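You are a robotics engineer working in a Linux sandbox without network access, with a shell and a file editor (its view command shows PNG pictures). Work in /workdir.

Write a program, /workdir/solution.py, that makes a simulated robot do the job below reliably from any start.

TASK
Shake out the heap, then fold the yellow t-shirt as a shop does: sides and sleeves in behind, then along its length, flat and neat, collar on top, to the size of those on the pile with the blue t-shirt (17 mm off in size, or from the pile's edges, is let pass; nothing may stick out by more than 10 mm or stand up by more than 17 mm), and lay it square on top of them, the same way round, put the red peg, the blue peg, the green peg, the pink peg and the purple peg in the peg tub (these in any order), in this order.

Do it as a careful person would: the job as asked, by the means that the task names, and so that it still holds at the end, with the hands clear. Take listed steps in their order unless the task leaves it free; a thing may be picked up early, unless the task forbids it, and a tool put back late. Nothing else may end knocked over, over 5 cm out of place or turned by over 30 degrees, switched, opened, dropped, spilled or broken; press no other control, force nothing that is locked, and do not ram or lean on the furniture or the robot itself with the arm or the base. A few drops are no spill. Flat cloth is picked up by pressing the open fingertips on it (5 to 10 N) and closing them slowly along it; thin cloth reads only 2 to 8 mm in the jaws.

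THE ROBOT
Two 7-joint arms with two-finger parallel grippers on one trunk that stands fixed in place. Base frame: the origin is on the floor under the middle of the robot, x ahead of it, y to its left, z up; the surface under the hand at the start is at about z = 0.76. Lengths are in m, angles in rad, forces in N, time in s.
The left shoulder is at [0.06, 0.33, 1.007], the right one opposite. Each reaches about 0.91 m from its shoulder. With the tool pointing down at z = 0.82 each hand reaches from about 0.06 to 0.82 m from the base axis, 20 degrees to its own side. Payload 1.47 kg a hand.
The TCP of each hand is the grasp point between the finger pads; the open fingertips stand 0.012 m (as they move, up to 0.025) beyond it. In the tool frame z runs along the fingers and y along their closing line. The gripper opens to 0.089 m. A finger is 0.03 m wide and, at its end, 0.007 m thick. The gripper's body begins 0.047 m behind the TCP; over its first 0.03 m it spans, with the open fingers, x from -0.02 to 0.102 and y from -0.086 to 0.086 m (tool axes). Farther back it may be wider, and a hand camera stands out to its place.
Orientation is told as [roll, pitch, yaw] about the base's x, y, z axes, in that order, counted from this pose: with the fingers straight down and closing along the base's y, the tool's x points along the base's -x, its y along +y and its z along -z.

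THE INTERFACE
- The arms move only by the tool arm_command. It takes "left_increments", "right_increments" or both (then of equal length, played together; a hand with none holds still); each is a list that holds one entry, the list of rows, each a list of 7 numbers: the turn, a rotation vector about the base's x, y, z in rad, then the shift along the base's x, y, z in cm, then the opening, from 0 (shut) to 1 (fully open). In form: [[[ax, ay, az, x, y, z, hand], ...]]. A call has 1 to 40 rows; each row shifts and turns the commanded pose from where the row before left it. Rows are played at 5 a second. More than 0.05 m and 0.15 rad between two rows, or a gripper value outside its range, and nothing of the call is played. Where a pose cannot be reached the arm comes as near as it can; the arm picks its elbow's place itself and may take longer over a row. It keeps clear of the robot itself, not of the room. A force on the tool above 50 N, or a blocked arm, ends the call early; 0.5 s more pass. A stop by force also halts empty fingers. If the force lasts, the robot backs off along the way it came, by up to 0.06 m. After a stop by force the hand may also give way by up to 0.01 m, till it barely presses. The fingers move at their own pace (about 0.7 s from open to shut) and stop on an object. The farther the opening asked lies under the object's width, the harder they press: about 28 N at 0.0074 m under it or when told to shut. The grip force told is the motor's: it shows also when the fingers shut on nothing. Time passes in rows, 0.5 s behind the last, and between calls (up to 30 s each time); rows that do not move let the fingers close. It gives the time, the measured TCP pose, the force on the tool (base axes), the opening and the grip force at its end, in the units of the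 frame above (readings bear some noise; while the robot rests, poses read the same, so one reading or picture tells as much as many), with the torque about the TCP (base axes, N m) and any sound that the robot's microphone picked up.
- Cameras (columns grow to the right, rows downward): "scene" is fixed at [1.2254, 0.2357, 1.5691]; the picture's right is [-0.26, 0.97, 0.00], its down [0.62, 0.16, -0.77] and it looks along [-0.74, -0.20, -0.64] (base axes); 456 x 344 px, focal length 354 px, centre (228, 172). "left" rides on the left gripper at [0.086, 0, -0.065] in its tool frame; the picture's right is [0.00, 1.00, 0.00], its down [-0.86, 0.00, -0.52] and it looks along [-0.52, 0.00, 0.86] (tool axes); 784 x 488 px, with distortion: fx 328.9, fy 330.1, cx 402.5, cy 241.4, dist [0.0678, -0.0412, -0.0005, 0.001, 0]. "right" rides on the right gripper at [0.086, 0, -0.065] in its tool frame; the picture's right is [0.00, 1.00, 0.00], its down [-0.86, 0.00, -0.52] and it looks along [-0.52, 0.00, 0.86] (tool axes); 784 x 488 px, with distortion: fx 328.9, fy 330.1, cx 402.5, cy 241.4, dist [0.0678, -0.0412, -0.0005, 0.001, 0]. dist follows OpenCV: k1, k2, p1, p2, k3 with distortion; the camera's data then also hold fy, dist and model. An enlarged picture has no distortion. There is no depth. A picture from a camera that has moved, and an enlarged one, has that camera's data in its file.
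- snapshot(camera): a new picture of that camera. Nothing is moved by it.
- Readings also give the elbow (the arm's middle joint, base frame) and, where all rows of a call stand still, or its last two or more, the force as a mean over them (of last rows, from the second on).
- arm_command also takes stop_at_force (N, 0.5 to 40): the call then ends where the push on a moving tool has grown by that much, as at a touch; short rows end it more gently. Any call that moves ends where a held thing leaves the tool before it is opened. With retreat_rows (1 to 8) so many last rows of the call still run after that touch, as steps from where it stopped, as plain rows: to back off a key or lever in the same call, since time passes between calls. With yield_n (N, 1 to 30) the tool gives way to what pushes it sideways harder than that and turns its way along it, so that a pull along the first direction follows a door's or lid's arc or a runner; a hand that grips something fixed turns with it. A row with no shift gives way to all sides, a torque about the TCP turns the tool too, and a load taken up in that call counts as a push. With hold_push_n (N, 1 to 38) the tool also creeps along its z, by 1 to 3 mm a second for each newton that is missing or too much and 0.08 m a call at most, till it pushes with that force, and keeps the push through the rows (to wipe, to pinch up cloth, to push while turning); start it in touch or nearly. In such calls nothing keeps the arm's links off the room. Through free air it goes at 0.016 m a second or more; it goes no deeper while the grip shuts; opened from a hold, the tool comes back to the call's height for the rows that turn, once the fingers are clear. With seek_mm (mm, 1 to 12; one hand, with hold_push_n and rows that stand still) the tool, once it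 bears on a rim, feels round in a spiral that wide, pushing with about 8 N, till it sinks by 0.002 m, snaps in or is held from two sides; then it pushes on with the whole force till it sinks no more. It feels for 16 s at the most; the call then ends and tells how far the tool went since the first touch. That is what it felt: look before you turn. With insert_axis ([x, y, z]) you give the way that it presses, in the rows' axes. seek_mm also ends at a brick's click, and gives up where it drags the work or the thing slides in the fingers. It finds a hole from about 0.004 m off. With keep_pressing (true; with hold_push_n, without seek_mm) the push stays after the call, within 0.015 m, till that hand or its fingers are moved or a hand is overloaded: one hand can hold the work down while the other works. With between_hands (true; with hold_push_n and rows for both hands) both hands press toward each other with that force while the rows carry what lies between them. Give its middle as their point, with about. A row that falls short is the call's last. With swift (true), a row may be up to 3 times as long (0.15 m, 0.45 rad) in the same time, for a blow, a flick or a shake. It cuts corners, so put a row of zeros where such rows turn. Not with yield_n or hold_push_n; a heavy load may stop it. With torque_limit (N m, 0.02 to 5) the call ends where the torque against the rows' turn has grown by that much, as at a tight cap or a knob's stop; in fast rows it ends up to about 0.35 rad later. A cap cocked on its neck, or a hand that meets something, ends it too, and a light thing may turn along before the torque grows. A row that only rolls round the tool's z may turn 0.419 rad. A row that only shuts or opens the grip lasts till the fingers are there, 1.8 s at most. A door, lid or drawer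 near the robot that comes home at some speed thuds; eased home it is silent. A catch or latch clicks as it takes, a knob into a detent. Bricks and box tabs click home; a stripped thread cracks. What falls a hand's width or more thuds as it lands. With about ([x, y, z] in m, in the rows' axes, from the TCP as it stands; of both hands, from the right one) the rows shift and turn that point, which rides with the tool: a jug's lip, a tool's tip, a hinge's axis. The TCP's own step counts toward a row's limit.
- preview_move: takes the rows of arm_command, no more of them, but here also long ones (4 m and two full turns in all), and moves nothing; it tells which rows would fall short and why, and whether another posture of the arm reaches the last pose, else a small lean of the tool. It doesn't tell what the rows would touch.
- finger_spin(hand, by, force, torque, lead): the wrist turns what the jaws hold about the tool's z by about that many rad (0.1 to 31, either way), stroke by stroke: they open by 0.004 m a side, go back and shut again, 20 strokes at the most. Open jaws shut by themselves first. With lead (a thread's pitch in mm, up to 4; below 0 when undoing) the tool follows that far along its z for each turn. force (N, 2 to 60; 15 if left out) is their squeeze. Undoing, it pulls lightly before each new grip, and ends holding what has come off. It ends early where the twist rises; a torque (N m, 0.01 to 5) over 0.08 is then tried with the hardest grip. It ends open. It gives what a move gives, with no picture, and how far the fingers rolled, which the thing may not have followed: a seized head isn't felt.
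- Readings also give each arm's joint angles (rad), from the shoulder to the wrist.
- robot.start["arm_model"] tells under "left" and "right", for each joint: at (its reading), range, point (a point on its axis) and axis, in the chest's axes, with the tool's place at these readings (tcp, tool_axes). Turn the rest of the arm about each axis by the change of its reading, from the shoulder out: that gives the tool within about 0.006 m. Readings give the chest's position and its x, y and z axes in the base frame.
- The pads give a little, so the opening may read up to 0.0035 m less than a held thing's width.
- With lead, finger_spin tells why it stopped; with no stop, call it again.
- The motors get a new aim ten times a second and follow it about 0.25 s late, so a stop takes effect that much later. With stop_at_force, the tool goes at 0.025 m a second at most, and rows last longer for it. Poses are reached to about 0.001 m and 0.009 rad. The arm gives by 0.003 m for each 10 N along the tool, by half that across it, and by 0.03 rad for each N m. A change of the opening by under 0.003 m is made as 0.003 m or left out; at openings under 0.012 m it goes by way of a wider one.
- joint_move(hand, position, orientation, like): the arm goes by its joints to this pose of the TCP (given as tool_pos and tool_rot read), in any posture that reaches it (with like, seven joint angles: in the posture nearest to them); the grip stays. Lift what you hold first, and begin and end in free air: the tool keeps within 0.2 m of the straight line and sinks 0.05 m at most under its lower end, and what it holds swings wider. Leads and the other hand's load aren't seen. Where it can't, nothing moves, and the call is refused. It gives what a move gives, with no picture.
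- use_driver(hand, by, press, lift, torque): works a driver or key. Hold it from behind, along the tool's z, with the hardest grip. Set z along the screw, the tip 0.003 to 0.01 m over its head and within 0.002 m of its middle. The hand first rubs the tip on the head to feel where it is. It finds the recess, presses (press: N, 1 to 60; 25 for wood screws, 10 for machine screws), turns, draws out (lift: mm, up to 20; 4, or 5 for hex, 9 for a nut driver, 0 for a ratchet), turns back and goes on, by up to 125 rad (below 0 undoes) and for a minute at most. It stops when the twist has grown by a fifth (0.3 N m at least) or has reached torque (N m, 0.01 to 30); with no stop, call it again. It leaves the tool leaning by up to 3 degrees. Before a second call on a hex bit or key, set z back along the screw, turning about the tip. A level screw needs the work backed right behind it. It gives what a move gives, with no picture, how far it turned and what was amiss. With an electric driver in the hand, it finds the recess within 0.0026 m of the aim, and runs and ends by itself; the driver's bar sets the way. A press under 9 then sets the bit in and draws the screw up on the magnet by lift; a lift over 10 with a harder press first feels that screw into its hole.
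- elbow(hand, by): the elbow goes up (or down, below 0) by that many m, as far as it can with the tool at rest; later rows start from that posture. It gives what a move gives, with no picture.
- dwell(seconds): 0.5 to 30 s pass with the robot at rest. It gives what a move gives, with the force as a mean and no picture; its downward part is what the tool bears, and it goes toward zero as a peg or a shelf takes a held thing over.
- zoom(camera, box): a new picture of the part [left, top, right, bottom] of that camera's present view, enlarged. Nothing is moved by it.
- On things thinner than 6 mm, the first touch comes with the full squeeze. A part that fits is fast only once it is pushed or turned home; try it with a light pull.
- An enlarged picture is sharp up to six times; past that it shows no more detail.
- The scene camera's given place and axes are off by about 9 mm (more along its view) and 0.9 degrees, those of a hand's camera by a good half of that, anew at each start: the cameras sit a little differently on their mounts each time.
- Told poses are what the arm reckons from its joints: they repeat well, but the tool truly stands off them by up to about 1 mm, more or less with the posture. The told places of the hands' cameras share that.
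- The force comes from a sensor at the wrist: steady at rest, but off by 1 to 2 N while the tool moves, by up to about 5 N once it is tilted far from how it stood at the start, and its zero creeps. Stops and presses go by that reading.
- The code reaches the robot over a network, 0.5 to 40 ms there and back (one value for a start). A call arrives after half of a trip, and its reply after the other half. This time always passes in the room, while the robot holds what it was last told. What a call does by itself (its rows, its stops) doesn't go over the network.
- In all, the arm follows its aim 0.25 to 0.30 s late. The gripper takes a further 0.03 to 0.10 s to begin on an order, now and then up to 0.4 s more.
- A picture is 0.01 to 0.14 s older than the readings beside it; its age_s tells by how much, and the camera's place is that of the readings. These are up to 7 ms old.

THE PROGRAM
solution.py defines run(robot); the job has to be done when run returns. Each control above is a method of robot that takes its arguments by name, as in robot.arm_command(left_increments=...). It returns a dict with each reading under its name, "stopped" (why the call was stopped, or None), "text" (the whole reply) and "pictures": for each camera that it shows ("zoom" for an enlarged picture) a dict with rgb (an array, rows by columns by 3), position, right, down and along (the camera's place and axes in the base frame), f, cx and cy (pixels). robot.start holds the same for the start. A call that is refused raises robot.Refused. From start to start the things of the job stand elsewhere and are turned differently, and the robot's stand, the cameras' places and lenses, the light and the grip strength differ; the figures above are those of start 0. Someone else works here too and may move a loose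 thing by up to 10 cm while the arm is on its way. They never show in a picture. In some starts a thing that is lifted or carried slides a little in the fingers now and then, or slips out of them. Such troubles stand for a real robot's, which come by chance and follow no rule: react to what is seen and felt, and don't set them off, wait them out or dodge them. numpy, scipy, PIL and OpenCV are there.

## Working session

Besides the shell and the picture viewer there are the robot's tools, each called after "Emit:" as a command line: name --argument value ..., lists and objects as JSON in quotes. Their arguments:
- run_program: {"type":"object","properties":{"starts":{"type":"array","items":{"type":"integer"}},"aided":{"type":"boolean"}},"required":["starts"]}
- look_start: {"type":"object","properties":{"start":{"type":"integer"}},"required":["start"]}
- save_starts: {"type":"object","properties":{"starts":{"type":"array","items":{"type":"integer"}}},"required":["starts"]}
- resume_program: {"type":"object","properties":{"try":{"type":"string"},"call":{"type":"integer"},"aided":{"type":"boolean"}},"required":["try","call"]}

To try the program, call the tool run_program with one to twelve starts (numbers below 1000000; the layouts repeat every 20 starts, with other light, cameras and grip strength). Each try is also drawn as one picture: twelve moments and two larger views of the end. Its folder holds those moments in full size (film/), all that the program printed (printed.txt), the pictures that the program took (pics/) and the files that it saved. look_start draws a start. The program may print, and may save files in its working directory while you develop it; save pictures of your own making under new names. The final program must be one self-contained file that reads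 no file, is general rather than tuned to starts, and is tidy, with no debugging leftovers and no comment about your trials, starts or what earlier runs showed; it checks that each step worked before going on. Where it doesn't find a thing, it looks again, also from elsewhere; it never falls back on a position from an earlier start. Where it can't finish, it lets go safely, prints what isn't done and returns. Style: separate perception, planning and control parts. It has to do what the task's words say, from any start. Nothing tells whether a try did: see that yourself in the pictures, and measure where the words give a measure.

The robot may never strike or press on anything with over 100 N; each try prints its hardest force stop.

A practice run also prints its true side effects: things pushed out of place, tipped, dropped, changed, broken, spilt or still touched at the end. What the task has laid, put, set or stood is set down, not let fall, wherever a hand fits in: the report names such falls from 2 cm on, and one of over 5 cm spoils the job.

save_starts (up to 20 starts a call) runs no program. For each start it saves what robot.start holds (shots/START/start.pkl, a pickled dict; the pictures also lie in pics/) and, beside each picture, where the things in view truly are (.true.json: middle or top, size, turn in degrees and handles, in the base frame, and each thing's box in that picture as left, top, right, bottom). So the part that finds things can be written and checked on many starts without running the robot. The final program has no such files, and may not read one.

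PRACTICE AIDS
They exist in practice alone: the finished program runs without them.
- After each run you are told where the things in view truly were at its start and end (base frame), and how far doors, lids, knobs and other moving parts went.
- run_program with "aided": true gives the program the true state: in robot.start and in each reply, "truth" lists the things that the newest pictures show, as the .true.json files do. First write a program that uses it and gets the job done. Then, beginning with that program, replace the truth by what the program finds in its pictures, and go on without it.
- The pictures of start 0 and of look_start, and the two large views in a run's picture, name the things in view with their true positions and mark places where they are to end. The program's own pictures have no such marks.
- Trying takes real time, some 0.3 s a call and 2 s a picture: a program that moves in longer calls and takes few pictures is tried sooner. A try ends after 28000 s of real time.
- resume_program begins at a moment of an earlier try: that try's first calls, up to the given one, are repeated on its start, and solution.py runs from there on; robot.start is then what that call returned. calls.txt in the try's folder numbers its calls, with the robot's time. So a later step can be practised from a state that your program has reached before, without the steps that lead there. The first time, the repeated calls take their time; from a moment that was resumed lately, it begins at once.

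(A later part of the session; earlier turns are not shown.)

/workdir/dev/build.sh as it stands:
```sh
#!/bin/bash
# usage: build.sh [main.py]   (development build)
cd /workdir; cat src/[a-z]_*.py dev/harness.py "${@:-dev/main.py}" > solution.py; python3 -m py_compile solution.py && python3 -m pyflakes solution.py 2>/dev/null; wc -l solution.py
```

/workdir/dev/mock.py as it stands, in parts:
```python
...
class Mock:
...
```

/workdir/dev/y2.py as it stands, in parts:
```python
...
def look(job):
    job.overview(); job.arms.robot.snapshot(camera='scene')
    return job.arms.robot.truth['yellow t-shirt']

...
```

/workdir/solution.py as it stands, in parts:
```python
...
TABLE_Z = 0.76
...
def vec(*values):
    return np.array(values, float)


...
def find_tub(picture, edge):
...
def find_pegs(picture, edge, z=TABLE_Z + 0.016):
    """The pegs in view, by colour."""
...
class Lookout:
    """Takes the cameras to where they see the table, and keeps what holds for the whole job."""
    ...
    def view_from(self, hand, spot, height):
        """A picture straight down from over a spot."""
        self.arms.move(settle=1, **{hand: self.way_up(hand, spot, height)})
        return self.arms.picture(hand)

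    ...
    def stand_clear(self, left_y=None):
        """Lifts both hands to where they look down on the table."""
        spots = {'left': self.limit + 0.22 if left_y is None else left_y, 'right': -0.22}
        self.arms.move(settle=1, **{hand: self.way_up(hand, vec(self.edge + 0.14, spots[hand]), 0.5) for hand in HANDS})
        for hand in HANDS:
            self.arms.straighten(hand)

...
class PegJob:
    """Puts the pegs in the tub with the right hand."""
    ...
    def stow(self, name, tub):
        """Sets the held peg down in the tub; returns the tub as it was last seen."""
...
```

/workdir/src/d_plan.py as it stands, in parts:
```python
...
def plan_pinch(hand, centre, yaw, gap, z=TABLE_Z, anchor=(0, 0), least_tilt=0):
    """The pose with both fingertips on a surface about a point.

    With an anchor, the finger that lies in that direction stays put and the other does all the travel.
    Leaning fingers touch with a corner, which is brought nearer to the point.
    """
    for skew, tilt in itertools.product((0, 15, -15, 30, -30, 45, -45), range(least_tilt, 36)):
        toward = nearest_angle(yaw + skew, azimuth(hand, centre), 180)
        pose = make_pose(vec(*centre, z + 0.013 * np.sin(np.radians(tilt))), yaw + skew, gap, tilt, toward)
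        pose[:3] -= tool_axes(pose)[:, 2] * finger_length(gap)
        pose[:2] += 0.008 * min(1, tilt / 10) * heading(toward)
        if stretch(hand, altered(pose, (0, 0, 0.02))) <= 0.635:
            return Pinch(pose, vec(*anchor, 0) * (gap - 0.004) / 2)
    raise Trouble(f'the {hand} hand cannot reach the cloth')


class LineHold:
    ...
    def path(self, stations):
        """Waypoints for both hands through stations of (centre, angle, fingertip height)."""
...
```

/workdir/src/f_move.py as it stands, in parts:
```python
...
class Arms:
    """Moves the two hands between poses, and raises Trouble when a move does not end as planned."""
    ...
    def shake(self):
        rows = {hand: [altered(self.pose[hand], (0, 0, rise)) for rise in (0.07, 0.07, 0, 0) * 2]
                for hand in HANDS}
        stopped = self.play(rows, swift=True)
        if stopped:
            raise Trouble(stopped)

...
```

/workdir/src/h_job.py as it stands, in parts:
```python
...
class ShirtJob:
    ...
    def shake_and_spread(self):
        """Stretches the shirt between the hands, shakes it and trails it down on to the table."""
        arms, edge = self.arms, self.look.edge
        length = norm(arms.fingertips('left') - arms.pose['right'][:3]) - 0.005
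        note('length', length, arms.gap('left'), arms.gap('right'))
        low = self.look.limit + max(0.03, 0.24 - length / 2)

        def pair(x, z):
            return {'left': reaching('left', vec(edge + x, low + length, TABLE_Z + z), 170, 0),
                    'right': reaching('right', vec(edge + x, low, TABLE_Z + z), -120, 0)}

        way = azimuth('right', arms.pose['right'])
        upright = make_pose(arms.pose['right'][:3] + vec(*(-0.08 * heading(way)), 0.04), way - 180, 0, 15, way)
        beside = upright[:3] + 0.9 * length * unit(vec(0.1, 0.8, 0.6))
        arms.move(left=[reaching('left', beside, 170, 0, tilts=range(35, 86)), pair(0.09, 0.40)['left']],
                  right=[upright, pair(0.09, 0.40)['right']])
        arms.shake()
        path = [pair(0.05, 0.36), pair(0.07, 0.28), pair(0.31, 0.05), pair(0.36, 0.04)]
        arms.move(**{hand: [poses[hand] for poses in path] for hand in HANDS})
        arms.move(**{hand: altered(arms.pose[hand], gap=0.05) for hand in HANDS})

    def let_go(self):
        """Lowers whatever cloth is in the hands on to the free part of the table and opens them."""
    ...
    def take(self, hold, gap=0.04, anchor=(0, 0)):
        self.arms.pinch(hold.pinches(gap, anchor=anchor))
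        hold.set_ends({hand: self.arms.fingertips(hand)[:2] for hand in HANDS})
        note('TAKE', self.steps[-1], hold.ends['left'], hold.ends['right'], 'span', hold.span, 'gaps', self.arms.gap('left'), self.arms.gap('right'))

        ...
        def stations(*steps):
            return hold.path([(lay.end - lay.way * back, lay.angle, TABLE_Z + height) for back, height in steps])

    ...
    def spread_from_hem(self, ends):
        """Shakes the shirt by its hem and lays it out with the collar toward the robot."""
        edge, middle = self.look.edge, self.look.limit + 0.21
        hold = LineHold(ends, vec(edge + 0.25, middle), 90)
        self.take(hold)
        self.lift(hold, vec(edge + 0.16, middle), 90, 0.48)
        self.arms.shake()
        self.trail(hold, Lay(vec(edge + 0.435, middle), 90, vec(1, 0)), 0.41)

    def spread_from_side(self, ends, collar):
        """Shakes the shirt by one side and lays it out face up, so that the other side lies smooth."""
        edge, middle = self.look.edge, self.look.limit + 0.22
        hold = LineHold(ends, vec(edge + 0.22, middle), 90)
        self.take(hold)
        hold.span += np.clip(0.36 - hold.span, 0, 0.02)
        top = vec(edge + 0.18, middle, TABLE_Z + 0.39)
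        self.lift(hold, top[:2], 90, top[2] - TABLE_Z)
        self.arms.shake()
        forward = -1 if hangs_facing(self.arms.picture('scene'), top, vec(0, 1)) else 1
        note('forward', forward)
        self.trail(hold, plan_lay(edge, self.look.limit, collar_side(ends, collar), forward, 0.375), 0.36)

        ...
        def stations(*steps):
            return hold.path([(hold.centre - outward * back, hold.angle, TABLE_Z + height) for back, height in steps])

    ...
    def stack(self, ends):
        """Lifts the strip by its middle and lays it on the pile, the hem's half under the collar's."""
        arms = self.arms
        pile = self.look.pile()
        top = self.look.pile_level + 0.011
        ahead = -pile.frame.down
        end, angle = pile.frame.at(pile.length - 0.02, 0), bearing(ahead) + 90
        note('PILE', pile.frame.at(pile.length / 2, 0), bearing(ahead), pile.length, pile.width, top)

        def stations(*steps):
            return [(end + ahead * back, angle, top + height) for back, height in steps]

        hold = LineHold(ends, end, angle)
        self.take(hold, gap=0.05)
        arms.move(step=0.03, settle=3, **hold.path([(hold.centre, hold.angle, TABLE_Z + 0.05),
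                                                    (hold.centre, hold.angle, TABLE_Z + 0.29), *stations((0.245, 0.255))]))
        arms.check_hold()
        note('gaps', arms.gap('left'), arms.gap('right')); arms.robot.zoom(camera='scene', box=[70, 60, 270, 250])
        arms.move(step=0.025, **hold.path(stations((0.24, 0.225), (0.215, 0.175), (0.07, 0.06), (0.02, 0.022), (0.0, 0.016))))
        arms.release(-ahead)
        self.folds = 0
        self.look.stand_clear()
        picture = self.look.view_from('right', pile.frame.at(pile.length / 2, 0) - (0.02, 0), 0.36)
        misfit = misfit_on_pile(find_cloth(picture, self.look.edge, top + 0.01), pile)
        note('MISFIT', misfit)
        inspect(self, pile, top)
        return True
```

```bash
cd /workdir; python3 - <<'E'
s=open('src/d_plan.py').read()
s=s.replace('''    for skew, tilt in itertools.product((0, 15, -15, 30, -30, 45, -45), range(least_tilt, 36)):
''','''    options = itertools.product((0, 15, -15, 30, -30, 45, -45), range(least_tilt, 36))
    for skew, tilt in sorted(options, key=lambda option: 0.4 * abs(option[0]) + option[1]):
''')
open('src/d_plan.py','w').write(s)
s=open('src/f_move.py').read()
s=s.replace('''(0, 0, rise)) for rise in (0.07, 0.07, 0, 0) * 2]''','''(0, 0, -dip)) for dip in (0.07, 0.07, 0, 0) * 2]''')
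open('src/f_move.py','w').write(s)
s=open('src/h_job.py').read()
s=s.replace("pair(0.09, 0.40)","pair(0.09, 0.46)").replace("vec(edge + 0.16, middle), 90, 0.48)","vec(edge + 0.12, middle), 90, 0.52)").replace("vec(edge + 0.18, middle, TABLE_Z + 0.39)","vec(edge + 0.16, middle, TABLE_Z + 0.45)")
s=s.replace('''(hold.centre, hold.angle, TABLE_Z + 0.29), *stations((0.245, 0.255))]))''','''(hold.centre, 0.75 * hold.angle + 0.25 * angle, TABLE_Z + 0.29),
                                                    *stations((0.245, 0.255))]))''')
open('src/h_job.py','w').write(s)
E
dev/build.sh; python3 dev/t_mock.py 2>&1 | cut -c1-200; cat > /tmp/t4.py <<'E'
import sys; sys.path.insert(0,'/workdir/dev'); sys.path.insert(0,'/workdir')
from mock import *
import solution as S
os.chdir('/tmp'); open('notes.txt','w')
m=Mock(0,tex='runs/014_start100/pics/017_right.png'); m.zoom=lambda **k: m.out()
o=m.out
def out():
    d=o(); d['right_finger_gap']=max(d['right_finger_gap'],0.016); return d
m.out=out
arms=S.Arms(m); look=S.Lookout(arms); look.edge=0.3; look.limit=-0.038; look.pile_level=0.791
arms.white['right']=S.vec(180,174,168); look.stand_clear()
j=S.PegJob(arms,look); p=look.view_from('right',S.vec(0.6,-0.24),0.45); tub=S.find_tub(p,0.3)
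for n,peg in S.find_pegs(p,0.3).items():
    try: j.take(n,peg); j.stow(n,tub)
    except S.Trouble as e: print(e); j.let_go()
print(m.t); print(open('notes.txt').read()[:1500])
E
python3 /tmp/t4.py | cut -c1-220
```

```text
1430 solution.py
(np.float64(0.22210556234719042), np.float64(0.18348016794003208), 0.0014846769816959787)
== 014_start100/pics/078
TROUBLE the hanging t-shirt is not in view
== 014_start117/pics/049
#16 IK {'right': '17 0.004 [ 0.41 -0.17  1.12] [-0.  -0.3  0.3  1.9 -2.9 -1.   3.1]'}
#20 NEAR 0.004 cam palm 11
#21 NEAR 0.005 cam palm 0
#22 NEAR 0.011 cam palm 0
== 009_start0/pics/094
== 014_start110/pics/050
== 015_start100/pics/066
== 015_start100/pics/077
== 016_start100/pics/091
TROUBLE the hanging t-shirt is not in view
1 1
== fold1
#68 IK {'right': '17 0.004 [ 0.41 -0.17  1.12] [-0.  -0.3  0.3  1.9 -2.9 -1.   3.1]'}
== fold2
== stack
#89 NEAR 0.011 cam body 10
#90 NEAR 0.012 cam body 0
#91 NEAR 0.014 cam body 0
TROUBLE the yellow t-shirt is not in view
[('left', 15, 168), ('right', 5, -192)]
1 -1
== fold1
== fold2
== stack
#116 NEAR 0.017 cam body 10
#117 NEAR 0.019 cam body 0
#118 NEAR 0.014 cam body 6
#120 NEAR 0.019 cam body 8
#121 NEAR 0.019 cam body 0
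TROUBLE the yellow t-shirt is not in view
[('left', 15, 168), ('right', 0, -192)]
-1 1
== fold1
== fold2
== stack
#144 NEAR 0.017 palm cam 8
#145 NEAR 0.019 body cam 3
#146 NEAR 0.018 body cam 12
#148 NEAR 0.019 body cam 10
#149 NEAR 0.019 body cam 0
TROUBLE the yellow t-shirt is not in view
[('left', 0, 192), ('right', 15, -168)]
-1 -1
== fold1
== fold2
== stack
#173 NEAR 0.018 palm cam 9
#174 NEAR 0.019 body cam 0
#175 NEAR 0.018 body cam 12
#177 NEAR 0.019 body cam 10
#178 NEAR 0.019 body cam 0
TROUBLE the yellow t-shirt is not in view
[('left', 0, 192), ('right', 15, -168)]
86.80000000000001
#0 [0s r1] peg red Box(centre=array([ 0.64328107, -0.2227776 ]), angle=93.36646056175232, length=0.0739310302734375, width=0.018556159973144533) Box(centre=array([ 0.64447943, -0.21483023]), angle=92.79270219802856, leng
#0 [0s r1] touch [ 0.6445 -0.2148  0.757 ]
#0 [0s r1] gap 0.016
#0 [0s r2] tub Box(centre=array([ 0.70199994, -0.36      ]), angle=0.0, length=0.13599996948242188, width=0.13599996948242188) Box(centre=array([ 0.71153125, -0.35219641]), angle=179.2257843017578, length=0.1183810806274
#0 [0s r2] set [ 0.6865 -0.3519  0.7604] 0.016
#0 [0s r2] peg blue Box(centre=array([ 0.66857977, -0.11022373]), angle=86.42366790771484, length=0.07298259735107422, width=0.018401594161987306) Box(centre=array([ 0.67189655, -0.09874139]), angle=85.2363510131836, len
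#0 [0s r2] touch [ 0.6719 -0.0987  0.757 ]
#0 [0s r2] gap 0.016
#0 [0s r3] tub Box(centre=array([ 0.70199994, -0.36      ]), angle=0.0, length=0.13599996948242188, width=0.13599996948242188) Box(centre=array([ 0.71153125, -0.35219641]), angle=179.2257843017578, length=0.1183810806274
#0 [0s r3] set [ 0.6865 -0.3519  0.7604] 0.016
#0 [0s r3] peg green Box(centre=array([ 0.6949928 , -0.22284122]), angle=92.6025619506836, length=0.07396908569335937, width=0.01916203308105469) Box(centre=array([ 0.69845654, -0.21491757]), angle=91.19348955154419, len
```

Emit:
run_program --starts '[120,121,122,123,124,125,126,127,128,129,133,134]' --aided true

```text
start 120: the program ran to its end; ended at 540 s after 240 calls; force stops 0; side effects: none; picture: runs/017_start120/film.png
truly, at the start (base frame, m): yellow t-shirt middle [0.507, 0.421, 0.792], its own corners (two of the hem, then the upper outer ends) [[0.586, 0.425, 0.761], [0.514, 0.417, 0.761], [0.458, 0.519, 0.761], [0.562, 0.344, 0.761]], the middle of its top edge [0.423, 0.444, 0.765], 20% lying open; red peg middle [0.628, -0.219, 0.774], turned 93.0 degrees; peg tub top [0.677, -0.353, 0.764], turned -91.0 degrees; blue peg middle [0.653, -0.111, 0.774], turned 86.0 degrees; green peg middle [0.678, -0.219, 0.774], turned 92.0 degrees; pink peg middle [0.703, -0.111, 0.774], turned 88.0 degrees; purple peg middle [0.728, -0.219, 0.774], turned 94.0 degrees; lid middle [0.65, -0.505, 0.997], turned 90.0 degrees; lid middle [0.68, -0.635, 0.985], turned 90.0 degrees; orange flask middle [0.65, -0.505, 0.884], turned 90.0 degrees; drinking bottle middle [0.68, -0.635, 0.876], turned 90.0 degrees
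truly, at the end (base frame, m): yellow t-shirt middle [0.445, -0.221, 0.818], its own corners (two of the hem, then the upper outer ends) [[0.538, -0.152, 0.805], [0.538, -0.304, 0.807], [0.492, -0.235, 0.819], [0.487, -0.218, 0.812]], the middle of its top edge [0.55, -0.209, 0.803], 28% lying open; red peg middle [0.628, -0.219, 0.774], turned 93.0 degrees; peg tub top [0.677, -0.353, 0.764], turned -91.0 degrees; blue peg middle [0.653, -0.111, 0.774], turned 86.0 degrees; green peg middle [0.678, -0.219, 0.774], turned 92.0 degrees; pink peg middle [0.703, -0.111, 0.774], turned 88.0 degrees; purple peg middle [0.728, -0.219, 0.774], turned 94.0 degrees; folded blue t-shirt middle [0.455, -0.226, 0.791], turned -89.0 degrees; folded white t-shirt middle [0.465, -0.222, 0.77], turned -91.0 degrees; lid middle [0.65, -0.505, 0.997], turned 90.0 degrees
Not done: folding the t-shirt on to the pile
Not done: putting the pegs in the tub

start 121: the program ran to its end; ended at 974 s after 382 calls; force stops 0; side effects: none; picture: runs/017_start121/film.png
truly, at the start (base frame, m): yellow t-shirt middle [0.513, 0.439, 0.792], its own corners (two of the hem, then the upper outer ends) [[0.434, 0.435, 0.761], [0.506, 0.443, 0.761], [0.562, 0.341, 0.761], [0.458, 0.516, 0.761]], the middle of its top edge [0.597, 0.416, 0.765], 20% lying open; red peg middle [0.628, -0.219, 0.774], turned 93.0 degrees; peg tub top [0.687, -0.384, 0.764], turned -86.0 degrees; blue peg middle [0.653, -0.111, 0.774], turned 86.0 degrees; green peg middle [0.678, -0.219, 0.774], turned 92.0 degrees; pink peg middle [0.703, -0.111, 0.774], turned 88.0 degrees; purple peg middle [0.728, -0.219, 0.774], turned 94.0 degrees; lid middle [0.65, -0.505, 0.997], turned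 90.0 degrees; lid middle [0.68, -0.635, 0.985], turned 90.0 degrees; orange flask middle [0.65, -0.505, 0.884], turned 90.0 degrees; drinking bottle middle [0.68, -0.635, 0.876], turned 90.0 degrees
truly, at the end (base frame, m): yellow t-shirt middle [0.65, 0.188, 0.771], its own corners (two of the hem, then the upper outer ends) [[0.661, -0.045, 0.762], [0.532, 0.155, 0.762], [0.651, 0.46, 0.78], [0.685, -0.01, 0.787]], the middle of its top edge [0.605, 0.232, 0.78], 37% lying open; red peg middle [0.628, -0.219, 0.774], turned 93.0 degrees; peg tub top [0.687, -0.384, 0.764], turned -86.0 degrees; blue peg middle [0.653, -0.111, 0.774], turned 86.0 degrees; green peg middle [0.678, -0.219, 0.774], turned 92.0 degrees; pink peg middle [0.703, -0.111, 0.774], turned 88.0 degrees; purple peg middle [0.728, -0.219, 0.774], turned 94.0 degrees; folded blue t-shirt middle [0.444, -0.214, 0.791], turned -91.0 degrees; folded white t-shirt middle [0.454, -0.213, 0.77], turned -94.0 degrees; lid middle [0.65, -0.505, 0.997], turned 90.0 degrees
Not done: folding the t-shirt on to the pile
Not done: putting the pegs in the tub

start 122: the program ran to its end; ended at 888 s after 372 calls; force stops 0; side effects: none; picture: runs/017_start122/film.png
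truly, at the start (base frame, m): yellow t-shirt middle [0.507, 0.421, 0.792], its own corners (two of the hem, then the upper outer ends) [[0.586, 0.425, 0.761], [0.514, 0.417, 0.761], [0.457, 0.519, 0.761], [0.562, 0.344, 0.761]], the middle of its top edge [0.422, 0.444, 0.765], 20% lying open; red peg middle [0.628, -0.219, 0.774], turned 93.0 degrees; peg tub top [0.711, -0.371, 0.764], turned -87.0 degrees; blue peg middle [0.653, -0.111, 0.774], turned 86.0 degrees; green peg middle [0.678, -0.219, 0.774], turned 92.0 degrees; pink peg middle [0.703, -0.111, 0.774], turned 88.0 degrees; purple peg middle [0.728, -0.219, 0.774], turned 94.0 degrees; folded blue t-shirt middle [0.455, -0.226, 0.791], turned -89.0 degrees; folded white t-shirt middle [0.465, -0.222, 0.77], turned -91.0 degrees; lid middle [0.65, -0.505, 0.997], turned 90.0 degrees; little wooden board middle [0.678, -0.165, 0.764], turned 0.0 degrees; orange flask middle [0.65, -0.505, 0.884], turned 90.0 degrees
truly, at the end (base frame, m): yellow t-shirt middle [0.492, 0.205, 0.765], its own corners (two of the hem, then the upper outer ends) [[0.363, -0.03, 0.762], [0.647, 0.008, 0.762], [0.703, 0.339, 0.773], [0.455, 0.277, 0.761]], the middle of its top edge [0.452, 0.398, 0.762], 81% lying open; red peg middle [0.628, -0.219, 0.774], turned 93.0 degrees; peg tub top [0.711, -0.371, 0.764], turned -87.0 degrees; blue peg middle [0.653, -0.111, 0.774], turned 86.0 degrees; green peg middle [0.678, -0.219, 0.774], turned 92.0 degrees; pink peg middle [0.703, -0.111, 0.774], turned 88.0 degrees; purple peg middle [0.728, -0.219, 0.774], turned 94.0 degrees; folded blue t-shirt middle [0.455, -0.226, 0.791], turned -89.0 degrees; folded white t-shirt middle [0.465, -0.222, 0.77], turned -91.0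 degrees; lid middle [0.65, -0.505, 0.997], turned 90.0 degrees
Not done: folding the t-shirt on to the pile
Not done: putting the pegs in the tub

start 123: the program ran to its end; ended at 854 s after 336 calls; force stops 0; side effects: none; picture: runs/017_start123/film.png
truly, at the start (base frame, m): yellow t-shirt middle [0.513, 0.439, 0.792], its own corners (two of the hem, then the upper outer ends) [[0.434, 0.435, 0.761], [0.506, 0.443, 0.761], [0.562, 0.341, 0.761], [0.458, 0.516, 0.761]], the middle of its top edge [0.597, 0.416, 0.765], 20% lying open; red peg middle [0.642, -0.214, 0.774], turned 97.0 degrees; peg tub top [0.699, -0.356, 0.764], turned -89.0 degrees; blue peg middle [0.66, -0.104, 0.774], turned 90.0 degrees; green peg middle [0.692, -0.21, 0.774], turned 96.0 degrees; pink peg middle [0.71, -0.101, 0.774], turned 92.0 degrees; purple peg middle [0.742, -0.207, 0.774], turned 98.0 degrees; lid middle [0.65, -0.505, 0.997], turned 90.0 degrees; lid middle [0.68, -0.635, 0.985], turned 90.0 degrees; orange flask middle [0.65, -0.505, 0.884], turned 90.0 degrees; drinking bottle middle [0.68, -0.635, 0.876], turned 90.0 degrees
truly, at the end (base frame, m): yellow t-shirt middle [0.621, 0.204, 0.768], its own corners (two of the hem, then the upper outer ends) [[0.673, 0.442, 0.779], [0.464, 0.272, 0.762], [0.636, -0.022, 0.764], [0.47, 0.21, 0.763]], the middle of its top edge [0.659, 0.042, 0.762], 49% lying open; red peg middle [0.642, -0.214, 0.774], turned 97.0 degrees; peg tub top [0.699, -0.356, 0.764], turned -89.0 degrees; blue peg middle [0.66, -0.104, 0.774], turned 90.0 degrees; green peg middle [0.692, -0.21, 0.774], turned 96.0 degrees; pink peg middle [0.71, -0.101, 0.774], turned 92.0 degrees; purple peg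 middle [0.742, -0.207, 0.774], turned 98.0 degrees; folded blue t-shirt middle [0.475, -0.257, 0.791], turned -90.0 degrees; folded white t-shirt middle [0.487, -0.259, 0.77], turned -95.0 degrees; lid middle [0.65, -0.505, 0.997], turned 90.0 degrees
Not done: folding the t-shirt on to the pile
Not done: putting the pegs in the tub

start 124: the program ran to its end; ended at 589 s after 242 calls; force stops 1, the hardest at 58 N; side effects: none; picture: runs/017_start124/film.png
truly, at the start (base frame, m): yellow t-shirt middle [0.513, 0.439, 0.792], its own corners (two of the hem, then the upper outer ends) [[0.434, 0.435, 0.761], [0.506, 0.443, 0.761], [0.562, 0.341, 0.761], [0.458, 0.516, 0.761]], the middle of its top edge [0.597, 0.416, 0.765], 20% lying open; red peg middle [0.628, -0.219, 0.774], turned 93.0 degrees; peg tub top [0.694, -0.366, 0.764], turned -90.0 degrees; blue peg middle [0.653, -0.111, 0.774], turned 86.0 degrees; green peg middle [0.678, -0.219, 0.774], turned 92.0 degrees; pink peg middle [0.703, -0.111, 0.774], turned 88.0 degrees; purple peg middle [0.728, -0.219, 0.774], turned 94.0 degrees; folded blue t-shirt middle [0.442, -0.203, 0.791], turned -87.0 degrees; folded white t-shirt middle [0.453, -0.197, 0.77], turned -90.0 degrees; lid middle [0.65, -0.505, 0.997], turned 90.0 degrees; orange flask middle [0.65, -0.505, 0.884], turned 90.0 degrees; little wooden board middle [0.678, -0.165, 0.764], turned 0.0 degrees; peg tub middle [0.694, -0.366, 0.785], turned -90.0 degrees
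truly, at the end (base frame, m): yellow t-shirt middle [0.611, 0.23, 0.773], its own corners (two of the hem, then the upper outer ends) [[0.606, 0.325, 0.784], [0.491, 0.298, 0.761], [0.636, 0.034, 0.762], [0.497, 0.325, 0.764]], the middle of its top edge [0.533, 0.111, 0.762], 42% lying open; red peg middle [0.628, -0.219, 0.774], turned 93.0 degrees; peg tub top [0.694, -0.366, 0.764], turned -90.0 degrees; blue peg middle [0.653, -0.111, 0.774], turned 86.0 degrees; green peg middle [0.678, -0.219, 0.774], turned 92.0 degrees; pink peg middle [0.703, -0.111, 0.774], turned 88.0 degrees; purple peg middle [0.728, -0.219, 0.774], turned 94.0 degrees; folded blue t-shirt middle [0.474, -0.227, 0.791], turned -78.0 degrees; folded white t-shirt middle [0.481, -0.212, 0.77], turned -90.0 degrees; lid middle [0.65, -0.505, 0.997], turned 90.0 degrees
Not done: folding the t-shirt on to the pile
Not done: putting the pegs in the tub

start 125: the program ran to its end; ended at 556 s after 251 calls; force stops 0; side effects: none; picture: runs/017_start125/film.png
truly, at the start (base frame, m): yellow t-shirt middle [0.507, 0.421, 0.792], its own corners (two of the hem, then the upper outer ends) [[0.586, 0.425, 0.761], [0.514, 0.417, 0.761], [0.457, 0.519, 0.761], [0.562, 0.344, 0.761]], the middle of its top edge [0.422, 0.444, 0.765], 20% lying open; red peg middle [0.628, -0.219, 0.774], turned 93.0 degrees; peg tub top [0.685, -0.366, 0.764], turned -77.0 degrees; blue peg middle [0.653, -0.111, 0.774], turned 86.0 degrees; green peg middle [0.678, -0.219, 0.774], turned 92.0 degrees; pink peg middle [0.703, -0.111, 0.774], turned 88.0 degrees; purple peg middle [0.728, -0.219, 0.774], turned 94.0 degrees; folded blue t-shirt middle [0.443, -0.221, 0.791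], turned -88.0 degrees; folded white t-shirt middle [0.453, -0.217, 0.77], turned -91.0 degrees
truly, at the end (base frame, m): yellow t-shirt middle [0.433, -0.219, 0.816], its own corners (two of the hem, then the upper outer ends) [[0.531, -0.162, 0.808], [0.517, -0.282, 0.814], [0.498, -0.192, 0.815], [0.481, -0.234, 0.816]], the middle of its top edge [0.534, -0.22, 0.805], 26% lying open; red peg middle [0.654, -0.372, 0.77], turned 101.0 degrees; peg tub top [0.685, -0.366, 0.764], turned -77.0 degrees; blue peg middle [0.721, -0.357, 0.77], turned 102.0 degrees; green peg middle [0.687, -0.363, 0.77], turned 102.0 degrees; pink peg middle [0.67, -0.368, 0.772], turned 104.0 degrees; purple peg middle [0.705, -0.361, 0.772], turned 102.0 degrees; folded blue t-shirt middle [0.442, -0.221, 0.791], turned -88.0 degrees; folded white t-shirt middle [0.452, -0.216, 0.77], turned -91.0 degrees; lid middle [0.65, -0.505, 0.997], turned 90.0 degrees

start 126: the program ran to its end; ended at 884 s after 358 calls; force stops 0; side effects: none; picture: runs/017_start126/film.png
truly, at the start (base frame, m): yellow t-shirt middle [0.513, 0.439, 0.792], its own corners (two of the hem, then the upper outer ends) [[0.434, 0.435, 0.761], [0.506, 0.443, 0.761], [0.562, 0.341, 0.761], [0.458, 0.516, 0.761]], the middle of its top edge [0.597, 0.416, 0.765], 20% lying open; red peg middle [0.634, -0.213, 0.774], turned 89.0 degrees; peg tub top [0.684, -0.382, 0.764], turned -97.0 degrees; blue peg middle [0.668, -0.107, 0.774], turned 82.0 degrees; green peg middle [0.684, -0.216, 0.774], turned 88.0 degrees; pink peg middle [0.718, -0.111, 0.774], turned 84.0 degrees; purple peg middle [0.734, -0.22, 0.774], turned 90.0 degrees; lid middle [0.65, -0.505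, 0.997], turned 90.0 degrees; lid middle [0.68, -0.635, 0.985], turned 90.0 degrees; orange flask middle [0.65, -0.505, 0.884], turned 90.0 degrees; drinking bottle middle [0.68, -0.635, 0.876], turned 90.0 degrees
truly, at the end (base frame, m): yellow t-shirt middle [0.599, 0.171, 0.784], its own corners (two of the hem, then the upper outer ends) [[0.573, 0.222, 0.801], [0.649, 0.199, 0.835], [0.599, 0.229, 0.761], [0.644, 0.198, 0.761]], the middle of its top edge [0.453, 0.11, 0.777], 21% lying open; red peg middle [0.634, -0.213, 0.774], turned 89.0 degrees; peg tub top [0.684, -0.382, 0.764], turned -97.0 degrees; blue peg middle [0.668, -0.107, 0.774], turned 82.0 degrees; green peg middle [0.684, -0.216, 0.774], turned 88.0 degrees; pink peg middle [0.718, -0.111, 0.774], turned 84.0 degrees; purple peg middle [0.734, -0.22, 0.774], turned 90.0 degrees; folded blue t-shirt middle [0.45, -0.193, 0.791], turned -90.0 degrees; folded white t-shirt middle [0.46, -0.19, 0.77], turned -93.0 degrees; lid middle [0.65, -0.505, 0.997], turned 90.0 degrees
Not done: folding the t-shirt on to the pile
Not done: putting the pegs in the tub

start 127: the program ran to its end; ended at 486 s after 235 calls; force stops 1, the hardest at 56 N; side effects: none; picture: runs/017_start127/film.png
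truly, at the start (base frame, m): yellow t-shirt middle [0.507, 0.421, 0.792], its own corners (two of the hem, then the upper outer ends) [[0.586, 0.425, 0.761], [0.514, 0.417, 0.761], [0.457, 0.519, 0.761], [0.562, 0.344, 0.761]], the middle of its top edge [0.422, 0.444, 0.765], 20% lying open; red peg middle [0.644, -0.21, 0.774], turned 95.0 degrees; peg tub top [0.689, -0.352, 0.764], turned -88.0 degrees; blue peg middle [0.666, -0.102, 0.774], turned 88.0 degrees; green peg middle [0.694, -0.209, 0.774], turned 94.0 degrees; pink peg middle [0.716, -0.1, 0.774], turned 90.0 degrees; purple peg middle [0.744, -0.207, 0.774], turned 96.0 degrees; lid middle [0.65, -0.505, 0.997], turned 90.0 degrees; lid middle [0.68, -0.635, 0.985], turned 90.0 degrees; orange flask middle [0.65, -0.505, 0.884], turned 90.0 degrees; drinking bottle middle [0.68, -0.635, 0.876], turned 90.0 degrees
truly, at the end (base frame, m): yellow t-shirt middle [0.435, -0.2, 0.814], its own corners (two of the hem, then the upper outer ends) [[0.547, -0.131, 0.811], [0.539, -0.262, 0.805], [0.487, -0.21, 0.818], [0.462, -0.218, 0.824]], the middle of its top edge [0.537, -0.192, 0.809], 29% lying open; red peg middle [0.654, -0.353, 0.77], turned 90.0 degrees; peg tub top [0.689, -0.352, 0.764], turned -88.0 degrees; blue peg middle [0.717, -0.352, 0.77], turned 91.0 degrees; green peg middle [0.689, -0.351, 0.77], turned 92.0 degrees; pink peg middle [0.67, -0.352, 0.772], turned 91.0 degrees; purple peg middle [0.7, -0.351, 0.782], turned 92.0 degrees; folded blue t-shirt middle [0.451, -0.219, 0.791], turned -90.0 degrees; folded white t-shirt middle [0.461, -0.216, 0.77], turned -92.0 degrees; lid middle [0.65, -0.505, 0.997], turned 90.0 degrees

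start 128: the program ran to its end; ended at 586 s after 263 calls; force stops 0; side effects: none; picture: runs/017_start128/film.png
truly, at the start (base frame, m): yellow t-shirt middle [0.507, 0.421, 0.792], its own corners (two of the hem, then the upper outer ends) [[0.586, 0.425, 0.761], [0.514, 0.417, 0.761], [0.457, 0.519, 0.761], [0.562, 0.344, 0.761]], the middle of its top edge [0.422, 0.444, 0.765], 20% lying open; red peg middle [0.641, -0.219, 0.774], turned 92.0 degrees; peg tub top [0.714, -0.382, 0.764], turned -87.0 degrees; blue peg middle [0.668, -0.111, 0.774], turned 85.0 degrees; green peg middle [0.691, -0.22, 0.774], turned 91.0 degrees; pink peg middle [0.718, -0.112, 0.774], turned 87.0 degrees; purple peg middle [0.741, -0.221, 0.774], turned 93.0 degrees; folded blue t-shirt middle [0.455, -0.226, 0.791], turned -89.0 degrees; folded white t-shirt middle [0.465, -0.222, 0.77], turned -91.0 degrees; lid middle [0.65, -0.505, 0.997], turned 90.0 degrees; orange flask middle [0.65, -0.505, 0.884], turned 90.0 degrees; little wooden board middle [0.692, -0.166, 0.764], turned -1.0 degrees; peg tub middle [0.714, -0.382, 0.785], turned -87.0 degrees
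truly, at the end (base frame, m): yellow t-shirt middle [0.448, -0.219, 0.814], its own corners (two of the hem, then the upper outer ends) [[0.546, -0.142, 0.806], [0.545, -0.281, 0.808], [0.509, -0.201, 0.822], [0.483, -0.221, 0.82]], the middle of its top edge [0.552, -0.218, 0.803], 29% lying open; red peg middle [0.681, -0.384, 0.77], turned 93.0 degrees; peg tub top [0.714, -0.382, 0.764], turned -87.0 degrees; blue peg middle [0.745, -0.379, 0.77], turned 93.0 degrees; green peg middle [0.717, -0.38, 0.77], turned 93.0 degrees; pink peg middle [0.697, -0.382, 0.772], turned 95.0 degrees; purple peg middle [0.73, -0.379, 0.78], turned 92.0 degrees; folded blue t-shirt middle [0.453, -0.226, 0.791], turned -89.0 degrees; folded white t-shirt middle [0.463, -0.222, 0.77], turned -91.0 degrees; lid middle [0.65, -0.505, 0.997], turned 90.0 degrees

start 129: the program ran to its end; ended at 782 s after 302 calls; force stops 2, the hardest at 50 N; side effects: none; picture: runs/017_start129/film.png
truly, at the start (base frame, m): yellow t-shirt middle [0.513, 0.439, 0.792], its own corners (two of the hem, then the upper outer ends) [[0.434, 0.435, 0.761], [0.506, 0.443, 0.761], [0.562, 0.341, 0.761], [0.458, 0.516, 0.761]], the middle of its top edge [0.597, 0.416, 0.765], 20% lying open; red peg middle [0.628, -0.219, 0.774], turned 93.0 degrees; peg tub top [0.699, -0.364, 0.764], turned -91.0 degrees; blue peg middle [0.653, -0.111, 0.774], turned 86.0 degrees; green peg middle [0.678, -0.219, 0.774], turned 92.0 degrees; pink peg middle [0.703, -0.111, 0.774], turned 88.0 degrees; purple peg middle [0.728, -0.219, 0.774], turned 94.0 degrees; lid middle [0.65, -0.505, 0.997], turned 90.0 degrees; lid middle [0.68, -0.635, 0.985], turned 90.0 degrees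; orange flask middle [0.65, -0.505, 0.884], turned 90.0 degrees; drinking bottle middle [0.68, -0.635, 0.876], turned 90.0 degrees
truly, at the end (base frame, m): yellow t-shirt middle [0.477, 0.173, 0.767], its own corners (two of the hem, then the upper outer ends) [[0.585, 0.391, 0.762], [0.348, 0.376, 0.782], [0.436, 0.104, 0.761], [0.701, 0.057, 0.766]], the middle of its top edge [0.451, -0.019, 0.762], 73% lying open; red peg middle [0.628, -0.219, 0.774], turned 93.0 degrees; peg tub top [0.699, -0.364, 0.764], turned -91.0 degrees; blue peg middle [0.653, -0.111, 0.774], turned 86.0 degrees; green peg middle [0.678, -0.219, 0.774], turned 92.0 degrees; pink peg middle [0.703, -0.111, 0.774], turned 88.0 degrees; purple peg middle [0.728, -0.219, 0.774], turned 94.0 degrees; folded blue t-shirt middle [0.447, -0.272, 0.791], turned -105.0 degrees; folded white t-shirt middle [0.465, -0.268, 0.77], turned -103.0 degrees; lid middle [0.65, -0.505, 0.997], turned 90.0 degrees
Not done: folding the t-shirt on to the pile
Not done: putting the pegs in the tub

start 133: the program ran to its end; ended at 716 s after 284 calls; force stops 0; side effects: none; picture: runs/017_start133/film.png
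truly, at the start (base frame, m): yellow t-shirt middle [0.513, 0.439, 0.792], its own corners (two of the hem, then the upper outer ends) [[0.434, 0.435, 0.761], [0.506, 0.443, 0.761], [0.562, 0.341, 0.761], [0.458, 0.516, 0.761]], the middle of its top edge [0.597, 0.416, 0.765], 20% lying open; red peg middle [0.628, -0.219, 0.774], turned 93.0 degrees; peg tub top [0.696, -0.356, 0.764], turned -86.0 degrees; blue peg middle [0.653, -0.111, 0.774], turned 86.0 degrees; green peg middle [0.678, -0.219, 0.774], turned 92.0 degrees; pink peg middle [0.703, -0.111, 0.774], turned 88.0 degrees; purple peg middle [0.728, -0.219, 0.774], turned 94.0 degrees; folded blue t-shirt middle [0.446, -0.185, 0.791], turned -88.0 degrees; folded white t-shirt middle [0.456, -0.181, 0.77], turned -91.0 degrees; lid middle [0.65, -0.505, 0.997], turned 90.0 degrees; little wooden board middle [0.678, -0.165, 0.764], turned 0.0 degrees; orange flask middle [0.65, -0.505, 0.884], turned 90.0 degrees; peg tub middle [0.696, -0.356, 0.785], turned -86.0 degrees
truly, at the end (base frame, m): yellow t-shirt middle [0.435, -0.181, 0.818], its own corners (two of the hem, then the upper outer ends) [[0.53, -0.115, 0.803], [0.535, -0.257, 0.812], [0.484, -0.158, 0.819], [0.479, -0.198, 0.807]], the middle of its top edge [0.54, -0.19, 0.809], 28% lying open; red peg middle [0.628, -0.219, 0.774], turned 93.0 degrees; peg tub top [0.696, -0.356, 0.764], turned -86.0 degrees; blue peg middle [0.653, -0.111, 0.774], turned 86.0 degrees; green peg middle [0.678, -0.219, 0.774], turned 92.0 degrees; pink peg middle [0.703, -0.111, 0.774], turned 88.0 degrees; purple peg middle [0.728, -0.219, 0.774], turned 94.0 degrees; folded blue t-shirt middle [0.446, -0.185, 0.791], turned -88.0 degrees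; folded white t-shirt middle [0.456, -0.181, 0.77], turned -91.0 degrees; lid middle [0.65, -0.505, 0.997], turned 90.0 degrees
Not done: folding the t-shirt on to the pile
Not done: putting the pegs in the tub

start 134: the program ran to its end; ended at 729 s after 291 calls; force stops 0; side effects: none; picture: runs/017_start134/film.png
truly, at the start (base frame, m): yellow t-shirt middle [0.407, 0.421, 0.792], its own corners (two of the hem, then the upper outer ends) [[0.486, 0.425, 0.761], [0.414, 0.417, 0.761], [0.357, 0.519, 0.761], [0.462, 0.344, 0.761]], the middle of its top edge [0.322, 0.444, 0.765], 20% lying open; red peg middle [0.528, -0.219, 0.774], turned 93.0 degrees; peg tub top [0.587, -0.382, 0.764], turned -87.0 degrees; blue peg middle [0.553, -0.111, 0.774], turned 86.0 degrees; green peg middle [0.578, -0.219, 0.774], turned 92.0 degrees; pink peg middle [0.603, -0.111, 0.774], turned 88.0 degrees; purple peg middle [0.628, -0.219, 0.774], turned 94.0 degrees; lid middle [0.55, -0.505, 0.997], turned 90.0 degrees; folded blue t-shirt middle [0.338, -0.227, 0.791], turned -88.0 degrees; folded white t-shirt middle [0.349, -0.222, 0.77], turned -90.0 degrees; orange flask middle [0.55, -0.505, 0.884], turned 90.0 degrees; little wooden board middle [0.578, -0.165, 0.764], turned 0.0 degrees; peg tub middle [0.587, -0.382, 0.785], turned -87.0 degrees; lid middle [0.58, -0.635, 0.985], turned 90.0 degrees
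truly, at the end (base frame, m): yellow t-shirt middle [0.387, 0.203, 0.765], its own corners (two of the hem, then the upper outer ends) [[0.25, -0.021, 0.79], [0.54, -0.001, 0.77], [0.6, 0.333, 0.769], [0.313, 0.278, 0.761]], the middle of its top edge [0.35, 0.396, 0.762], 82% lying open; red peg middle [0.528, -0.219, 0.774], turned 93.0 degrees; peg tub top [0.587, -0.382, 0.764], turned -87.0 degrees; blue peg middle [0.553, -0.111, 0.774], turned 86.0 degrees; green peg middle [0.578, -0.219, 0.774], turned 92.0 degrees; pink peg middle [0.603, -0.111, 0.774], turned 88.0 degrees; purple peg middle [0.628, -0.219, 0.774], turned 94.0 degrees; folded blue t-shirt middle [0.318, -0.267, 0.791], turned -105.0 degrees; folded white t-shirt middle [0.33, -0.263, 0.77], turned -106.0 degrees; lid middle [0.55, -0.505, 0.997], turned 90.0 degrees
Not done: folding the t-shirt on to the pile
Not done: putting the pegs in the tub
```

```bash
cd /workdir; ls runs | tail -20; wc -l src/*.py dev/*.py
```

```text
014_start102
014_start103
014_start110
014_start113
014_start114
014_start117
015_start100
016_start100
017_start120
017_start121
017_start122
017_start123
017_start124
017_start125
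017_start126
017_start127
017_start128
017_start129
017_start133
017_start134
    64 src/a_head.py
   193 src/b_see.py
   182 src/c_shirt.py
    72 src/c_things.py
   154 src/d_plan.py
   132 src/e_plan.py
   162 src/f_move.py
    74 src/g_look.py
   255 src/h_job.py
    90 src/i_pegs.py
    16 src/z_run.py
    24 dev/harness.py
    31 dev/kin.py
   181 dev/lib0.py
    59 dev/lib1.py
    12 dev/main.py
    72 dev/mock.py
    16 dev/show.py
    35 dev/t_collar.py
    31 dev/t_mock.py
    34 dev/util.py
     5 dev/vv.py
    24 dev/x1.py
    13 dev/x2.py
    18 dev/y1.py
    72 dev/y2.py
  2021 total
```

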